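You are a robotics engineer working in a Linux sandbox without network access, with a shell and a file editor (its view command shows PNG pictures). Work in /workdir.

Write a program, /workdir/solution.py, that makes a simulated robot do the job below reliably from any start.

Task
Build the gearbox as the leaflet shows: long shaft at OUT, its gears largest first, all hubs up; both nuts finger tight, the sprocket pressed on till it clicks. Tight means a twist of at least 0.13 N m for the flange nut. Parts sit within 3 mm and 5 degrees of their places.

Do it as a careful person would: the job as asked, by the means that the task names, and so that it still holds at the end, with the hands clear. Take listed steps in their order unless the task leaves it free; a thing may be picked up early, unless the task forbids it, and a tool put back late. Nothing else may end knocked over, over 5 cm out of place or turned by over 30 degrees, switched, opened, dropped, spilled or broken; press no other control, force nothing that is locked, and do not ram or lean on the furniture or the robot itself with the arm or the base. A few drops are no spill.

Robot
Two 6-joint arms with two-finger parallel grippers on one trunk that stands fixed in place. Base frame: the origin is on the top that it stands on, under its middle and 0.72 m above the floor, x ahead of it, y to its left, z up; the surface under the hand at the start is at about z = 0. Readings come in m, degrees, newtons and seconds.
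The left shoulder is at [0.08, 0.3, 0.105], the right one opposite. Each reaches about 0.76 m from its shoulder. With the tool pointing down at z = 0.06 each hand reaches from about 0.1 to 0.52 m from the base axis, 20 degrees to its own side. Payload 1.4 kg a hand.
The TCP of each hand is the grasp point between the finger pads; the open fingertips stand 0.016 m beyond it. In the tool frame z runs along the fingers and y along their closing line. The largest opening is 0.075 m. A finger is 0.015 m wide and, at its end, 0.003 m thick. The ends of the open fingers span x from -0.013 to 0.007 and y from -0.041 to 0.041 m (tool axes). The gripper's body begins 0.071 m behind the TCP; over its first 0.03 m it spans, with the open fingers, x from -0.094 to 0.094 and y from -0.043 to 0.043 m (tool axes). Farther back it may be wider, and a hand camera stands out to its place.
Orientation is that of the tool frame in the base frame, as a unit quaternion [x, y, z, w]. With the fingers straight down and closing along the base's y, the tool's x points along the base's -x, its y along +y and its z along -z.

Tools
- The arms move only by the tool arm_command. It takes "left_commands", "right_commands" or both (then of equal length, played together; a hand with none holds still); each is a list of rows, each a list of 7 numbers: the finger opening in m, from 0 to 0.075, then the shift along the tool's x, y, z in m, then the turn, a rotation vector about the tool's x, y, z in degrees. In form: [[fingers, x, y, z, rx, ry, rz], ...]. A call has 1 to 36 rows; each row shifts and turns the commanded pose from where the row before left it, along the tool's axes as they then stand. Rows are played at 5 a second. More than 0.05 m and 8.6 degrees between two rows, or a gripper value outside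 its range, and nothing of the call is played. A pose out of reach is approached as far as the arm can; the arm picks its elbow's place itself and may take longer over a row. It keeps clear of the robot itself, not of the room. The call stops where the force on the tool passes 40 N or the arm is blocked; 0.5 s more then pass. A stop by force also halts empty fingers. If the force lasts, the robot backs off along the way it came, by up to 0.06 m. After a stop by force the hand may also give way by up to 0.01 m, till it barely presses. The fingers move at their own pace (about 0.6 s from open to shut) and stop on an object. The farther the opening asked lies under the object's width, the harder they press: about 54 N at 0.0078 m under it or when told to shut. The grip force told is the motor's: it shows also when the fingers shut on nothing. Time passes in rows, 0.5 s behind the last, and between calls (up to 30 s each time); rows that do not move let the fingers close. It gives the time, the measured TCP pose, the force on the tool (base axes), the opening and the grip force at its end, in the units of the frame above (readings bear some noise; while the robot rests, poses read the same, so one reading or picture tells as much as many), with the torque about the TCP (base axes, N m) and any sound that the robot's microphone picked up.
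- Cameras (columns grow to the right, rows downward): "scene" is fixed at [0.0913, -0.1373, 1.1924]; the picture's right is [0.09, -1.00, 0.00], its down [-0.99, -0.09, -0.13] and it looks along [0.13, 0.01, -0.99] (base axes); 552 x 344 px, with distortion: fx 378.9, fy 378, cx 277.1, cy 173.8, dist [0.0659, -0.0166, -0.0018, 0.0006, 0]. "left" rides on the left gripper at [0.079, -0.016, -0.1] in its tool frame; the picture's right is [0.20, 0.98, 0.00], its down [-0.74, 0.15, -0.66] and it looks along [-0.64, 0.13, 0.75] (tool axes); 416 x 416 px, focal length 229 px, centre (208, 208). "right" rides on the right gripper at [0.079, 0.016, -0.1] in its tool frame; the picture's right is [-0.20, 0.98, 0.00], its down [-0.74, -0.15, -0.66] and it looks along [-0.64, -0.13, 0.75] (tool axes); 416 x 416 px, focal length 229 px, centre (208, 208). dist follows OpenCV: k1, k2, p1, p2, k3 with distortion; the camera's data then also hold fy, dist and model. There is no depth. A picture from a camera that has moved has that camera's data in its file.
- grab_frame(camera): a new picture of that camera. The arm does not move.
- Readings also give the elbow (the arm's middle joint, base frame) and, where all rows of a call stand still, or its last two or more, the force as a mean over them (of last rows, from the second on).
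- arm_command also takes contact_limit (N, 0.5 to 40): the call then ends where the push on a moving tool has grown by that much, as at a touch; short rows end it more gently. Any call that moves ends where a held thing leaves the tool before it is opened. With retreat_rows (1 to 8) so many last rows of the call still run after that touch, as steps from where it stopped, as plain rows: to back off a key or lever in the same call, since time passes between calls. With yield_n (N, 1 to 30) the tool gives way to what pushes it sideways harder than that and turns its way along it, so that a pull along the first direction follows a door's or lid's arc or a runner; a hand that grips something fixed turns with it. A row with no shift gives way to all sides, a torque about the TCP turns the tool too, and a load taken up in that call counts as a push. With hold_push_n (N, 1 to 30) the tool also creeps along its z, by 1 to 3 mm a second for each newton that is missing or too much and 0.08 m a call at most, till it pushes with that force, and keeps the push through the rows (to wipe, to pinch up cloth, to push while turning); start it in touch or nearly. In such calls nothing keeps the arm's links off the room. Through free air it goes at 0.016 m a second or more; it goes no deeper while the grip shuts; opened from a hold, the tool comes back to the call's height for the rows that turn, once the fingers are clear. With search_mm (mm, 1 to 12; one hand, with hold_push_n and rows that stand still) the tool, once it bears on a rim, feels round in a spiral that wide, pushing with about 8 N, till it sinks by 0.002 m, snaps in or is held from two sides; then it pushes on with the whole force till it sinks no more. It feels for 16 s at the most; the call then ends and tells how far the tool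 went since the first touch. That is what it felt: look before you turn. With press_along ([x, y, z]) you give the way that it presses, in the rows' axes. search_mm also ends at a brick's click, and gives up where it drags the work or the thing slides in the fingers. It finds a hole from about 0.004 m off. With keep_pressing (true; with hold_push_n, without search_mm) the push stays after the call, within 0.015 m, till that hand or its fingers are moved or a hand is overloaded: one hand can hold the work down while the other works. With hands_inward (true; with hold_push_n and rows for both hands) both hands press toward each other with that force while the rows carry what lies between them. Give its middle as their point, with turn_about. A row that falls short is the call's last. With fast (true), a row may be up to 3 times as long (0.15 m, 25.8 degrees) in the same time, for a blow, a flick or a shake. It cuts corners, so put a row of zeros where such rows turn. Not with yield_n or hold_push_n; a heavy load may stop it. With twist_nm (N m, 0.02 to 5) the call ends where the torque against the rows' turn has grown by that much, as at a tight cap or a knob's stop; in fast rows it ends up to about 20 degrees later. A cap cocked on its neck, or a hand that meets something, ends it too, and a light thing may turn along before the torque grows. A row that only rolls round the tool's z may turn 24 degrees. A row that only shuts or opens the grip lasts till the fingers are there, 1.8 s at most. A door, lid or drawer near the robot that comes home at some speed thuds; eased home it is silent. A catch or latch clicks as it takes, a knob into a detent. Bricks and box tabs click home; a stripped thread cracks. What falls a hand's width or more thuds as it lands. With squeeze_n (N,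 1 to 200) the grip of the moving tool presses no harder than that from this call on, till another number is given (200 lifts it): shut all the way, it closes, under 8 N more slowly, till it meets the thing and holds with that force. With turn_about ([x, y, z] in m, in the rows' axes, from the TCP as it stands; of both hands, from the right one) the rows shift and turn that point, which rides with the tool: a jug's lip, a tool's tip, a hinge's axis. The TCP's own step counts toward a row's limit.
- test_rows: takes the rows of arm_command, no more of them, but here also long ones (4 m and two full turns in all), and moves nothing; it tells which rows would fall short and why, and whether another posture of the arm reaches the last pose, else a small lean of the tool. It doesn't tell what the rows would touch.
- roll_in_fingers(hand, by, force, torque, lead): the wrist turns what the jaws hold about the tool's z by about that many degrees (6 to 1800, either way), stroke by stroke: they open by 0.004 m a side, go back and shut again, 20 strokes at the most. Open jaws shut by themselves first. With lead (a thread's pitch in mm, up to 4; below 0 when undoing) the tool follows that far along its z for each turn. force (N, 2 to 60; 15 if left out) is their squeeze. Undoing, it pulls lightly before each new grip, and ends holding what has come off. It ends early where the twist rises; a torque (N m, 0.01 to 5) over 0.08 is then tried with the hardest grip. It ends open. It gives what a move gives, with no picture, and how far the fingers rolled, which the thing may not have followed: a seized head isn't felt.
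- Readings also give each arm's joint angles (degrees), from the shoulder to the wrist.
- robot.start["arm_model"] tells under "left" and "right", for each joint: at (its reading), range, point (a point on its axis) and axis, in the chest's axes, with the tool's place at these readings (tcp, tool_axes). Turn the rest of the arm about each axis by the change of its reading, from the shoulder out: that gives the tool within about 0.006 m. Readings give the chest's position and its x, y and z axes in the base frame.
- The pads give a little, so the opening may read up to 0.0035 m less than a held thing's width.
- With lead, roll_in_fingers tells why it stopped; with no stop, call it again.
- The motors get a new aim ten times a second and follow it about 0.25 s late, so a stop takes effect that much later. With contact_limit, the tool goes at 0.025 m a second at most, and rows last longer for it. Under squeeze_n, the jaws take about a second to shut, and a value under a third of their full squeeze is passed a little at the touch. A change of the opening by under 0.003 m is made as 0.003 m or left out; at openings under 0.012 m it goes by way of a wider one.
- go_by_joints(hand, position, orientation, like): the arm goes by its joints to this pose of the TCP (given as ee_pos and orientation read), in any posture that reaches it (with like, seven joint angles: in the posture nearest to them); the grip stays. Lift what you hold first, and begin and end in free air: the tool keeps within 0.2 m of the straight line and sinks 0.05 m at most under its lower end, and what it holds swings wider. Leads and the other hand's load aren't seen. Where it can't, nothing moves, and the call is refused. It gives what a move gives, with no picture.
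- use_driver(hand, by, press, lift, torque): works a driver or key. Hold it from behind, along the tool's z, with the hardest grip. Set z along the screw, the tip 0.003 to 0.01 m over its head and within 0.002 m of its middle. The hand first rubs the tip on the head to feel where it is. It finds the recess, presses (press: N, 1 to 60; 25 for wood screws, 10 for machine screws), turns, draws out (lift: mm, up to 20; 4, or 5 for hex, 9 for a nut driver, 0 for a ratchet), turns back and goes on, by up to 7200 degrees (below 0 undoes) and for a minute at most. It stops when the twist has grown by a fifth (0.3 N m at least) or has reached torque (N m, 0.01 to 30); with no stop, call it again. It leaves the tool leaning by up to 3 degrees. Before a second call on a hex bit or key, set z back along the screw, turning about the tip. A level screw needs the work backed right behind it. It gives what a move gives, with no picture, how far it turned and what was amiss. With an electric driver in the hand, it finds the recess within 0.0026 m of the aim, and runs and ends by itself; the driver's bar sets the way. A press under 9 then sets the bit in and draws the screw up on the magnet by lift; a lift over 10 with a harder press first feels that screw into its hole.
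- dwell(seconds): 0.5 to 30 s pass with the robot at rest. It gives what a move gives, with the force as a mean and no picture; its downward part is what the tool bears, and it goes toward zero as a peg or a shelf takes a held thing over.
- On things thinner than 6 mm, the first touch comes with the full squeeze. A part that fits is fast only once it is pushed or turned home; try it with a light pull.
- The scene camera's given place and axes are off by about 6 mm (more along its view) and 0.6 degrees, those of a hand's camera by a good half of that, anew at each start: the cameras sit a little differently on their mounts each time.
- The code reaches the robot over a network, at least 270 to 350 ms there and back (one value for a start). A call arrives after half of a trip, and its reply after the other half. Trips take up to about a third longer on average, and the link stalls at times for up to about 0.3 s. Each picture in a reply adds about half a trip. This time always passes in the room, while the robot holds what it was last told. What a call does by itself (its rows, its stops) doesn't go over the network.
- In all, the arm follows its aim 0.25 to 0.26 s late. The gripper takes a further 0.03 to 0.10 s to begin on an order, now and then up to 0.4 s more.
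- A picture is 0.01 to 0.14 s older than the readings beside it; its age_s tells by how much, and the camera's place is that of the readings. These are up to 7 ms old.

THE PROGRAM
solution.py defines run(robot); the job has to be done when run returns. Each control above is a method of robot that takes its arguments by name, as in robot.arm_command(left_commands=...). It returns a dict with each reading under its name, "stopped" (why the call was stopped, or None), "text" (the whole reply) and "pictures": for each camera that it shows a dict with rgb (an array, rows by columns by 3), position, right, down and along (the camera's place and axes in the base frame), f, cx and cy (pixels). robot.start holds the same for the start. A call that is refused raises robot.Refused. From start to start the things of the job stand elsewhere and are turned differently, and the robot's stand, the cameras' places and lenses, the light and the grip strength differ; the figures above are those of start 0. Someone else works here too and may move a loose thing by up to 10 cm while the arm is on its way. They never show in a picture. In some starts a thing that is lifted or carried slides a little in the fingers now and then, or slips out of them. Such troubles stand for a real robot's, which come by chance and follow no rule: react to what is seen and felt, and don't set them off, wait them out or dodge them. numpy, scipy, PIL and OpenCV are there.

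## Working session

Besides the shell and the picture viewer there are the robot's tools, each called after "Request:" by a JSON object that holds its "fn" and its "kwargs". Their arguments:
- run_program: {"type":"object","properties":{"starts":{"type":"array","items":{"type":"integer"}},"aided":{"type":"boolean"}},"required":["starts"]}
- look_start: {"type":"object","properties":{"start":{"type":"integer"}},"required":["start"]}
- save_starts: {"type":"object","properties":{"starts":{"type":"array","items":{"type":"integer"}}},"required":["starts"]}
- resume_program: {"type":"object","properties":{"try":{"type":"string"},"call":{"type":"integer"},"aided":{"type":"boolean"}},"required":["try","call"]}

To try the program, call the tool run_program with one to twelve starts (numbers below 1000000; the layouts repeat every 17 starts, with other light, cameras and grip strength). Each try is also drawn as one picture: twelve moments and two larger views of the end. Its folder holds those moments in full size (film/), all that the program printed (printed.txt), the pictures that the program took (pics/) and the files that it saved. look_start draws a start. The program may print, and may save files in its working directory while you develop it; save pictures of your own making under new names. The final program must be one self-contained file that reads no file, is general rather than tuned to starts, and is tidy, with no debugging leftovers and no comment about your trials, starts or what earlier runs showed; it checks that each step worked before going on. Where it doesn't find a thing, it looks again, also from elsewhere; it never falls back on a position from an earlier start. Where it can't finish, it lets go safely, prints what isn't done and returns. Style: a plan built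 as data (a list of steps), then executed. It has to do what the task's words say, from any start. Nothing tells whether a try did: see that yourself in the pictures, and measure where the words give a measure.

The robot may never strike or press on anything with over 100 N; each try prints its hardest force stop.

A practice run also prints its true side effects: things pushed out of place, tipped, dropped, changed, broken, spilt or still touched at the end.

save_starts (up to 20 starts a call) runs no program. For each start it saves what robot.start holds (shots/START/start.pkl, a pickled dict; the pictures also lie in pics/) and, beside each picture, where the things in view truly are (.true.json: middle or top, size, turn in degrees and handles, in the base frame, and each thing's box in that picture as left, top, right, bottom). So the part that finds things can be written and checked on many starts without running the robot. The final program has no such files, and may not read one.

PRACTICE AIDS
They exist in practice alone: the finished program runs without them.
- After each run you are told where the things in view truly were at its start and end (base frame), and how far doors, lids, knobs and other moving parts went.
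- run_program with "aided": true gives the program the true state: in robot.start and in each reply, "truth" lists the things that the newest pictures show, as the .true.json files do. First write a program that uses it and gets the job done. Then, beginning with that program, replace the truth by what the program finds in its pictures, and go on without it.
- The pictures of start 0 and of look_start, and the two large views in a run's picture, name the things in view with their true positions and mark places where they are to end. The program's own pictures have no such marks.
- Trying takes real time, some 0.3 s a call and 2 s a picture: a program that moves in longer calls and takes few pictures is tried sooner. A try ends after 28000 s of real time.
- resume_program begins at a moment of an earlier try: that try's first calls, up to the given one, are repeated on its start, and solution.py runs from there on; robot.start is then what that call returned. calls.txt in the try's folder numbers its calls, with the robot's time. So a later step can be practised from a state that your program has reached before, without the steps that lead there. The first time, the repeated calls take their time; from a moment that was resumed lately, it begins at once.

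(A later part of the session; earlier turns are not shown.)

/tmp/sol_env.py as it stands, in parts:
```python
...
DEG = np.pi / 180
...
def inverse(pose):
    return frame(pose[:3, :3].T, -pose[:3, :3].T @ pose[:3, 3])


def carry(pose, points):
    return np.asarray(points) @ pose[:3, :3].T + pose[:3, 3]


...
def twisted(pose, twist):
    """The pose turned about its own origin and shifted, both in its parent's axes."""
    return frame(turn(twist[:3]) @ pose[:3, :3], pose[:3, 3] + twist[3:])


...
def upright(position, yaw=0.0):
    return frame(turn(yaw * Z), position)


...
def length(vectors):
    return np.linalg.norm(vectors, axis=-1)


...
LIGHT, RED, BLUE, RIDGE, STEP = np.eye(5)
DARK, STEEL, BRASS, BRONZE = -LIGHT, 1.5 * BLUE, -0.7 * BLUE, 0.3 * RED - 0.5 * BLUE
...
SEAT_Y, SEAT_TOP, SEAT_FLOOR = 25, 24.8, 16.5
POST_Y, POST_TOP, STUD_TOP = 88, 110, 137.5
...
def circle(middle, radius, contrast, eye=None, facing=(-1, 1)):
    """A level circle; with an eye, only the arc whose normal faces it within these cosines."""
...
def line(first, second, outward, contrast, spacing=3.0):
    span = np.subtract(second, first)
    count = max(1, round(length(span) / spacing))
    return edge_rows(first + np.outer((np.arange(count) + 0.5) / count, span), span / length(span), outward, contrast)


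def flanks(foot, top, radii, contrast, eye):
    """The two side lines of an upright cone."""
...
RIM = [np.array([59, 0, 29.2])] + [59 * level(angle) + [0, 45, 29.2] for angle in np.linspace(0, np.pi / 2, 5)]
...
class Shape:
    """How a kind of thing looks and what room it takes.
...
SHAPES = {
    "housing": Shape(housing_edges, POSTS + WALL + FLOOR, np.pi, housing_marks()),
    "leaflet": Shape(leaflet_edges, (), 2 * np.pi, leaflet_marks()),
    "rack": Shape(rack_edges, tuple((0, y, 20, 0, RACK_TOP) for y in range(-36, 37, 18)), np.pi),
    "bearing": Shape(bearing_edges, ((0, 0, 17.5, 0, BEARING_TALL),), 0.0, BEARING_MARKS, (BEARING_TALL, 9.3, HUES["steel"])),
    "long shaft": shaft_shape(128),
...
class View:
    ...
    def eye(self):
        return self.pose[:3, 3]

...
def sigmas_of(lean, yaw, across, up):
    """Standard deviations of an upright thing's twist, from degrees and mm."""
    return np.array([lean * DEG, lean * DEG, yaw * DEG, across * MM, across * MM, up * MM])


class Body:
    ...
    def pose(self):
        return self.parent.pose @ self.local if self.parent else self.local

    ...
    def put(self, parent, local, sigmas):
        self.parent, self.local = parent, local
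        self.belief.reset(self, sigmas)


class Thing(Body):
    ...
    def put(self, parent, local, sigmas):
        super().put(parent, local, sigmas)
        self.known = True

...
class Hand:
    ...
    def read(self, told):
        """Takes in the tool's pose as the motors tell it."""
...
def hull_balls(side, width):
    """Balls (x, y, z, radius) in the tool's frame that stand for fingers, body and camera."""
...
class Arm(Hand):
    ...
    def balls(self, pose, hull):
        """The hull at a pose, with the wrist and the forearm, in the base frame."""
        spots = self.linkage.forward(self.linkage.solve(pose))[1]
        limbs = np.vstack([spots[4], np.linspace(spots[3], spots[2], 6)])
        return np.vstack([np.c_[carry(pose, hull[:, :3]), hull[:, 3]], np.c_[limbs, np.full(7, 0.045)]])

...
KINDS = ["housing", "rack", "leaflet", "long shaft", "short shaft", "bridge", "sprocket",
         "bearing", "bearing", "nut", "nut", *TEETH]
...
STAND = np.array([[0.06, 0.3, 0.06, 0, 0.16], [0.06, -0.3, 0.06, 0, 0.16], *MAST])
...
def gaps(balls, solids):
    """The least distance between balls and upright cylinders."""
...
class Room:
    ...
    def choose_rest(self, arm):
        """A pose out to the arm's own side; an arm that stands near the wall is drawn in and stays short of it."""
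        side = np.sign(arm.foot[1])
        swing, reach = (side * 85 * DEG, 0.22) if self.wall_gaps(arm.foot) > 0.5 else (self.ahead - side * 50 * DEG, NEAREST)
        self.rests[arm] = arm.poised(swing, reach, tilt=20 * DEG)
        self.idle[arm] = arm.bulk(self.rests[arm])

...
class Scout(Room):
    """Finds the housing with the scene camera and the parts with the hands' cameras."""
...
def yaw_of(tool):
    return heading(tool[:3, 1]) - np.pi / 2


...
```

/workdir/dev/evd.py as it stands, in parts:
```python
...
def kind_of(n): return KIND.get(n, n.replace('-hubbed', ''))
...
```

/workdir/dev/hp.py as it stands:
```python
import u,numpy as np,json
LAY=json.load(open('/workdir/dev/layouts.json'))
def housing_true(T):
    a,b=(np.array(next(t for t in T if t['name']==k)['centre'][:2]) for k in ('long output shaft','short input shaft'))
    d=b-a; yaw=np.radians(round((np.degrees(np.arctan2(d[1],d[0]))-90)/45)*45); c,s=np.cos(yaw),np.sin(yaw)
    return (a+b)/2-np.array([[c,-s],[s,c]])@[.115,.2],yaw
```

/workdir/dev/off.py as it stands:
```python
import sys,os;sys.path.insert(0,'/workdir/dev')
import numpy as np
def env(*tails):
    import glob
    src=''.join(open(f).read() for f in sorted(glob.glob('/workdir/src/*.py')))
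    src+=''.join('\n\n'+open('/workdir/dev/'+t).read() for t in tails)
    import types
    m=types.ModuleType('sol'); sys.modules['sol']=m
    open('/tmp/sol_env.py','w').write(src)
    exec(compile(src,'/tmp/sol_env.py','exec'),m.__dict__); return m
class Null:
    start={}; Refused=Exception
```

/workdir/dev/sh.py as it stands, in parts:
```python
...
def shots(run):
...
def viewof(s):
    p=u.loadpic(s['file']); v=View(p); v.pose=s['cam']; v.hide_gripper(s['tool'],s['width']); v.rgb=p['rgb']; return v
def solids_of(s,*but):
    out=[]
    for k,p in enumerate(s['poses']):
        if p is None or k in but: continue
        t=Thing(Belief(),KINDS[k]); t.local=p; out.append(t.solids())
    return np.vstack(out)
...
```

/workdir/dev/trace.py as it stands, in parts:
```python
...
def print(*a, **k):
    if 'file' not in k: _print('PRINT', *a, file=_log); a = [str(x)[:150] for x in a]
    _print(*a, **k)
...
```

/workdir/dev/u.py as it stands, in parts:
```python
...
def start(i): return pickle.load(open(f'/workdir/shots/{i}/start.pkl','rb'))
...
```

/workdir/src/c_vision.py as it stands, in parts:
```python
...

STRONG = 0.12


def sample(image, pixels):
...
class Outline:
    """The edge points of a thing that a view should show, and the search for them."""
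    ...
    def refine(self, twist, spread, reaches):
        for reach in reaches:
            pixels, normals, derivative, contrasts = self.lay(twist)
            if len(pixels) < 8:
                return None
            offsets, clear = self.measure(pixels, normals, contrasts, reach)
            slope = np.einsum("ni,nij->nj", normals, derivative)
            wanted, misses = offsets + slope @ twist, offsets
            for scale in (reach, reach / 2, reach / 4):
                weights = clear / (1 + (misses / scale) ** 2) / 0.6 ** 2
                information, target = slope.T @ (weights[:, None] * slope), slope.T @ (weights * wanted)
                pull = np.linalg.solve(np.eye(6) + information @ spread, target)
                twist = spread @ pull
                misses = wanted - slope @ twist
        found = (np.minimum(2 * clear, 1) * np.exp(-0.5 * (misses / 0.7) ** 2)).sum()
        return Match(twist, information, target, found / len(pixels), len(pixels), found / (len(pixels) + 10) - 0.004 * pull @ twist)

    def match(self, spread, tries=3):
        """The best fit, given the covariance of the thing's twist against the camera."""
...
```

View /workdir/v/b.png

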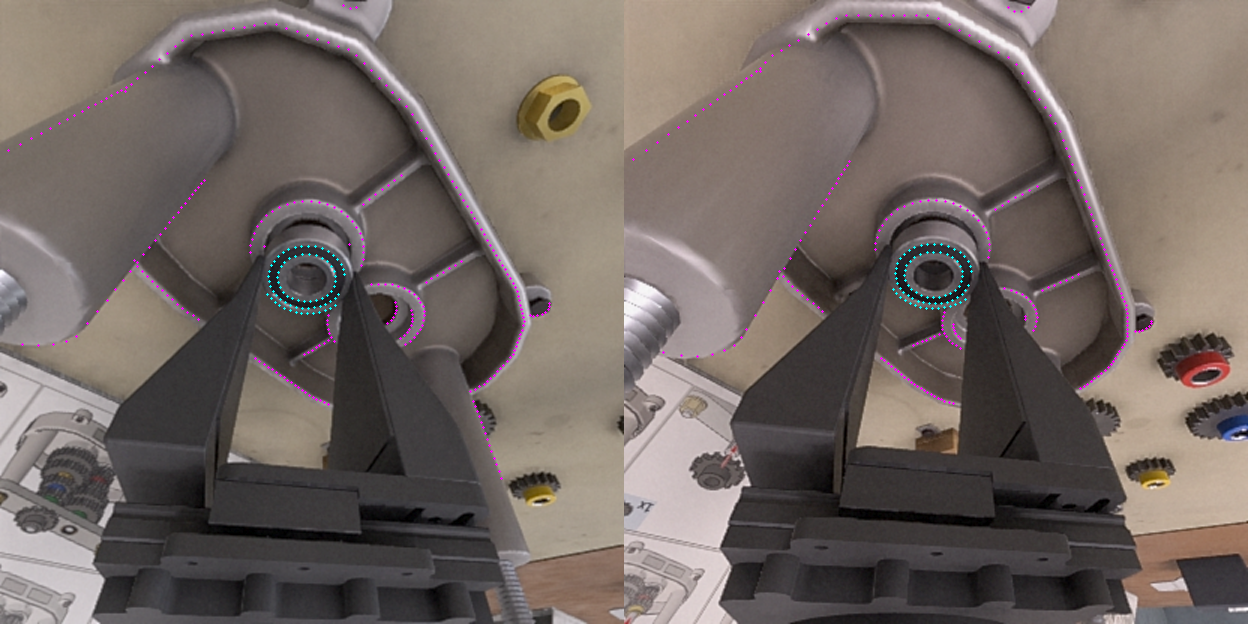

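```bash
cd /workdir && python - <<'E'
p='src/c_vision.py'; s=open(p).read()
s=s.replace("""            wanted, misses = offsets + slope @ twist, offsets
            for scale in (reach, reach / 2, reach / 4):
                weights = clear / (1 + (misses / scale) ** 2) / 0.6 ** 2
""","""            wanted, misses, glint = offsets + slope @ twist, offsets, contrasts[:, 3] > 0
            trust = np.where(glint & (reach < 3), GLINT_TRUST, 1)
            for scale in (reach, reach / 2, reach / 4):
                weights = trust * clear / (1 + (misses / scale) ** 2) / 0.6 ** 2
""")
s=s.replace("np.exp(-0.5 * (misses / 0.7) ** 2)).sum()","np.exp(-0.5 * (misses / np.where(glint, 1.2, 0.7)) ** 2)).sum()")
s=s.replace("STRONG = 0.12\n","STRONG = 0.12\nGLINT_TRUST = 0.05  # a bright line on a rounded edge wanders with the light\n")
open(p,'w').write(s)
E
cd dev; cat > bias2.py <<'E'
"""single-picture error of held part against housing, for model variants"""
from sh import *
import hp,collections
from evd import kind_of
M=sys.modules['sol']
RUNS='019_start8 019_start1 019_start11 019_start14 019_start3 016_start1 016_start11 015_start4 015_start15 015_start25'.split()
def cases(run,most=3):
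    T=hp.LAY[str(int(run.split('start')[1])%17)]; H,y=hp.housing_true(T); Ht=upright([*H,0],y); n=collections.Counter()
    for i,s in enumerate(shots(run)):
        k=s.get('held')
        if not k or not dict(s['seen']).get(k): continue
        b=inverse(s['poses'][0])@s['poses'][k]
        if abs(b[0,3])>.004 or abs(b[1,3])>.1 or n[k]>=most: continue
        c=[carry(inverse(Ht),t['centre']) for t in s['truth'] or [] if kind_of(t['name'])==KINDS[k]]
        h={'long shaft':.064,'short shaft':.053,'sprocket':.0075}.get(KINDS[k],SHAPES[KINDS[k]].tall/2)
        if c: n[k]+=1; yield i,s,k,h,min(c,key=lambda x:length(x-carry(b,h*Z)))
def group(k): return 'shaft' if 'shaft' in k else k.split()[1] if 'gear' in k else k
def evaluate(runs=RUNS,show=False,only=None):
    out=collections.defaultdict(list)
    for run in runs:
        E=collections.defaultdict(list)
        for i,s,k,h,x in cases(run):
            if only and group(KINDS[k]) not in only: continue
            v=viewof(s); m=Outline(v,M.SHAPES['housing'],s['poses'][0],solids_of(s,0)).match(np.diag(sigmas_of(.4,.4,2,2)**2))
            p=Outline(v,M.SHAPES[KINDS[k]],s['poses'][k],solids_of(s,k)).match(np.diag(sigmas_of(.5,1,3,3)**2))
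            if not m or not p: continue
            Hp=twisted(s['poses'][0],m.twist); d=carry(Hp,x)-v.eye; d/=length(d)
            e=carry(twisted(s['poses'][k],p.twist),h*Z)-carry(Hp,x); E[group(KINDS[k])].append([e@d*1e3,length(e-d*(e@d))*1e3,m.share,p.share])
        for g,v in E.items(): out[g].append(np.mean(v,0))
    for g,v in out.items():
        v=np.array(v); print('  %-8s depth %s rms %.1f across %.1f hshare %.2f pshare %.2f'%(g,' '.join('%4.1f'%x for x in v[:,0]),np.sqrt((v[:,0]**2).mean()),v[:,1].mean(),v[:,2].min(),v[:,3].mean()))
if __name__=='__main__':
    for t in sys.argv[1:]: M.GLINT_TRUST=float(t); print(t); evaluate()
E
export OMP_NUM_THREADS=1; (python bias2.py 1 > /tmp/a.txt & python bias2.py 0.03 > /tmp/b.txt; wait); cat /tmp/a.txt /tmp/b.txt
```

```text
1
  bearing  depth -1.8 -1.2  0.5 -3.1 -3.6  0.6  0.5 -0.1  0.5 -0.7 rms 1.7 across 0.7 hshare 0.61 pshare 0.89
  shaft    depth  0.6 -0.9  1.3 -0.8  1.2  1.2 -1.7 -0.1 rms 1.1 across 1.0 hshare 0.72 pshare 0.55
  red      depth -0.7 -0.6 -0.4 -1.5 rms 0.9 across 0.9 hshare 0.75 pshare 0.81
  yellow   depth  0.7  0.0  2.3  0.2 rms 1.2 across 1.3 hshare 0.67 pshare 0.79
  blue     depth -0.5 -0.5 -0.0 -1.5 rms 0.8 across 0.8 hshare 0.72 pshare 0.80
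  green    depth  0.8  0.4  1.4  0.1 rms 0.8 across 0.9 hshare 0.72 pshare 0.77
  bridge   depth -0.4 -1.8 -1.3 -0.4  1.3 -0.5  0.2 rms 1.0 across 0.8 hshare 0.95 pshare 0.77
  nut      depth  1.0  1.4  9.4  9.0  2.9  2.1 rms 5.6 across 1.7 hshare 0.59 pshare 0.76
  sprocket depth -1.9 -0.4 -0.3 -0.2 rms 1.0 across 1.6 hshare 0.69 pshare 0.73
0.03
  bearing  depth -0.3 -0.9 -0.5 -0.9 -2.3 -0.5 -0.6 -1.0 -0.8 -0.8 rms 1.0 across 0.8 hshare 0.56 pshare 0.89
  shaft    depth -0.1 -1.1  0.4 -1.0  0.3  0.8 -2.1 -0.5 rms 1.0 across 1.0 hshare 0.72 pshare 0.55
  red      depth -1.0 -0.8 -0.6 -1.9 rms 1.2 across 1.0 hshare 0.73 pshare 0.81
  yellow   depth  0.2 -0.4  1.8 -0.4 rms 1.0 across 1.3 hshare 0.67 pshare 0.79
  blue     depth -0.9 -1.3 -0.8 -1.9 rms 1.3 across 0.8 hshare 0.71 pshare 0.80
  green    depth  0.4 -0.4  0.6 -0.6 rms 0.5 across 0.9 hshare 0.72 pshare 0.77
  bridge   depth -1.4 -1.8 -1.3 -2.1  1.5 -0.4 -0.8 rms 1.4 across 1.1 hshare 0.92 pshare 0.77
  nut      depth  1.2  0.5  8.3  8.7  3.4  2.3 rms 5.2 across 1.8 hshare 0.61 pshare 0.76
  sprocket depth -1.5 -0.5 -0.2 -0.3 rms 0.8 across 1.4 hshare 0.69 pshare 0.72
```

```bash
cd /workdir/dev && cat > t14.py <<'E'
from bias2 import *
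def variant(seat=23.3,inner=17.8,posts=True,top=True,ribs=True,step=True,bolts=True):
    def edges(eye):
        rows = []
        for sign in (1, -1):
            st, post = sign * SEAT_Y * Y, sign * POST_Y * Y
            rows += [circle(st + SEAT_TOP * Z, seat, LIGHT), circle(st + SEAT_TOP * Z, inner, DARK, eye, (-1, 0.05)), circle(post + STUD_TOP * Z, 4.2, STEEL, eye, (-1, 0.05))]
            if step: rows+=[circle(st + SEAT_FLOOR * Z, 11.7, DARK, eye, (-1, 0.2))]
            if posts: rows+=[flanks(post + 40 * Z, POST_TOP, (14.6, 11.8) if posts is True else posts, DARK, eye)]
            if top: rows+=[circle(post + POST_TOP * Z, 11.8, STEEL, eye, (-1, 0))]
            for end in (1, -1):
                corners = [corner * [end, sign, 1] for corner in RIM]
                rows += [line(first, second, [end, sign, 0], RIDGE) for first, second in zip(corners, corners[1:])]
                rows.append(line(st + [28 * end, 0, 18], st + [48 * end, 0, 18], Y, RIDGE))
                if end * eye[0] > 40 and bolts: rows.append(circle(np.array([63.7 * end, 78.2 * sign, 16.2]), 5, DARK, eye, (-1, 0.05)))
        return np.vstack(rows)
    h=M.SHAPES['housing']; M.SHAPES['housing']=Shape(edges,h.solids,h.period,h.marks)
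M.GLINT_TRUST=.03
for a in sys.argv[1:]:
    print(a); variant(**eval('dict(%s)'%a)); evaluate(only=('bearing','shaft','blue','bridge'))
E
export OMP_NUM_THREADS=1; (python t14.py posts=False,top=False seat=23.1 bolts=False > /tmp/a.txt & python t14.py "posts=(14.4,11.6)" "posts=(14.8,12)" top=False > /tmp/b.txt; wait); cat /tmp/a.txt /tmp/b.txt | cut -c1-110
```

```text
posts=False,top=False
  bearing  depth -0.6 -1.1 -0.5 -1.4 -2.0 -0.6 -0.7 -0.8 -0.7 -1.0 rms 1.0 across 0.9 hshare 0.62 pshare 0.89
  shaft    depth -0.2 -0.8  0.5 -0.6  0.4  1.4 -1.9 -0.4 rms 0.9 across 1.0 hshare 0.77 pshare 0.55
  blue     depth -0.6 -1.2 -0.8 -1.6 rms 1.1 across 0.8 hshare 0.85 pshare 0.80
  bridge   depth -1.4 -1.8 -1.3 -2.1  1.5 -0.4 -0.8 rms 1.4 across 1.1 hshare 0.92 pshare 0.77
seat=23.1
  bearing  depth -0.2 -0.8 -0.5 -0.8 -2.2 -0.5 -0.6 -1.0 -0.9 -0.6 rms 0.9 across 0.9 hshare 0.59 pshare 0.89
  shaft    depth -0.1 -1.1  0.5 -1.0  0.4  0.9 -2.1 -0.5 rms 1.0 across 1.0 hshare 0.68 pshare 0.55
  blue     depth -1.0 -1.3 -0.8 -2.0 rms 1.3 across 0.8 hshare 0.72 pshare 0.80
  bridge   depth -1.4 -1.8 -1.3 -2.1  1.4 -0.5 -0.8 rms 1.4 across 1.2 hshare 0.94 pshare 0.77
bolts=False
  bearing  depth -0.3 -0.9 -0.4 -0.9 -1.6 -0.5 -0.5 -1.0 -0.7 -0.9 rms 0.8 across 0.8 hshare 0.58 pshare 0.89
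  shaft    depth -0.2 -1.1  0.4 -0.9  0.3  0.8 -2.1 -0.5 rms 1.0 across 1.1 hshare 0.71 pshare 0.55
  blue     depth -1.0 -1.2 -0.7 -2.0 rms 1.3 across 0.9 hshare 0.70 pshare 0.80
  bridge   depth -1.4 -1.8 -1.3 -2.1  1.5 -0.4 -0.8 rms 1.4 across 1.1 hshare 0.92 pshare 0.77
posts=(14.4,11.6)
  bearing  depth -0.4 -0.7 -0.3 -1.2 -2.1 -0.1 -0.5 -0.6 -0.6 -0.6 rms 0.9 across 0.8 hshare 0.52 pshare 0.89
  shaft    depth  0.1 -1.0  0.4 -0.8  0.2  1.0 -2.1 -0.3 rms 1.0 across 1.0 hshare 0.70 pshare 0.55
  blue     depth -1.0 -0.9 -0.4 -1.9 rms 1.2 across 0.8 hshare 0.71 pshare 0.80
  bridge   depth -1.4 -1.8 -1.3 -2.1  1.5 -0.4 -0.8 rms 1.4 across 1.1 hshare 0.92 pshare 0.77
posts=(14.8,12)
  bearing  depth -0.6 -1.3 -0.9 -1.2 -1.9 -1.0 -0.9 -1.1 -1.0 -1.1 rms 1.2 across 0.9 hshare 0.58 pshare 0.89
  shaft    depth -0.4 -1.2  0.5 -1.0  0.4  0.8 -2.1 -0.7 rms 1.0 across 1.1 hshare 0.71 pshare 0.55
  blue     depth -0.8 -1.7 -1.1 -1.7 rms 1.4 across 0.9 hshare 0.70 pshare 0.80
  bridge   depth -1.4 -1.8 -1.3 -2.1  1.6 -0.4 -0.8 rms 1.5 across 1.1 hshare 0.92 pshare 0.77
top=False
  bearing  depth -0.3 -0.8 -0.3 -0.8 -1.4 -0.4 -0.6 -0.8 -0.8 -0.7 rms 0.8 across 0.8 hshare 0.57 pshare 0.89
  shaft    depth -0.0 -1.2  0.5 -1.0  0.4  0.9 -2.1 -0.4 rms 1.0 across 0.9 hshare 0.73 pshare 0.55
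  blue     depth -0.8 -1.2 -0.7 -2.0 rms 1.3 across 0.7 hshare 0.74 pshare 0.80
  bridge   depth -1.4 -1.8 -1.3 -2.1  1.5 -0.4 -0.8 rms 1.4 across 1.1 hshare 0.92 pshare 0.77
```

```bash
cd /workdir/dev && sed -n '/== long shaft/,$p' ../runs/019_start11/log.txt | grep look | sed -n 6,10p | cut -c1-130; python sh.py 4 100 1.55 019_start11:44:3 019_start11:45:3 019_start11:46:3 019_start11:47:3 019_start11:43:3 019_start11:42:3 019_start11:36:4 019_start11:35:4; cat > t10.py <<'E'
from sh import *
s=shots('019_start13')[32]
class R: start=u.start(13)
room=Scout(R)
for t,p in zip(room.things,s['poses']):
    if p is not None: t.put(None,p,np.zeros(6))
for a in room.arms: room.choose_rest(a)
arm=room.arms[1]; arm.errors=s['errors']; arm.read(s['told']); print(arm.pose[:3,3],arm.joints/DEG,yaw_of(arm.pose)/DEG)
for P in (arm.pose,arm.told):
  b=arm.balls(P,hull_balls('right',.051)); print([round(gaps(b,x[None]),3) for x in room.idle[room.arms[0]]],gaps(b,STAND[:1]))
print(room.idle[room.arms[0]].round(2)[3:8].tolist())
E
python t10.py
```

```text
  143 look l45 [False] long shaft [ -0.    0.  -30.1  -0.  -25.   14. ] at [348.6  90.   13.9] true [345.  85.] z[ 14. 142.] tilt 
  145 look l46 [False] long shaft [ -0.    0.  -30.1   0.  -25.   14. ] at [348.6  90.   13.9] true [345.  85.] z[ 14. 142.] tilt 
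  147 look l47 [False] long shaft [ -0.    0.  -30.1   0.  -25.   14. ] at [348.6  90.   13.9] true [345.  85.] z[ 14. 142.] tilt 
  153 look l48 [] 
  155 look l49 [] 
[0.1014 0.1463 0.0837] [ 81.3793  45.3729 -41.6226 -11.8696   0.0697 -38.3861] 45.0214126174402
[0.021, 0.04, 0.04, 0.031, 0.04, 0.04, 0.04, 0.04, 0.04, 0.04, 0.04, 0.04, 0.04, 0.04] 0.027906358242034912
[0.015, 0.04, 0.035, 0.033, 0.04, 0.04, 0.04, 0.04, 0.04, 0.04, 0.04, 0.04, 0.04, 0.04] 0.028612123802304268
[[0.08, 0.3, 0.04, 0.06, 0.15], [0.05, 0.3, 0.04, 0.12, 0.21], [0.02, 0.3, 0.04, 0.18, 0.27], [-0.01, 0.31, 0.04, 0.23, 0.32], [-0.04, 0.31, 0.04, 0.29, 0.38]]
```

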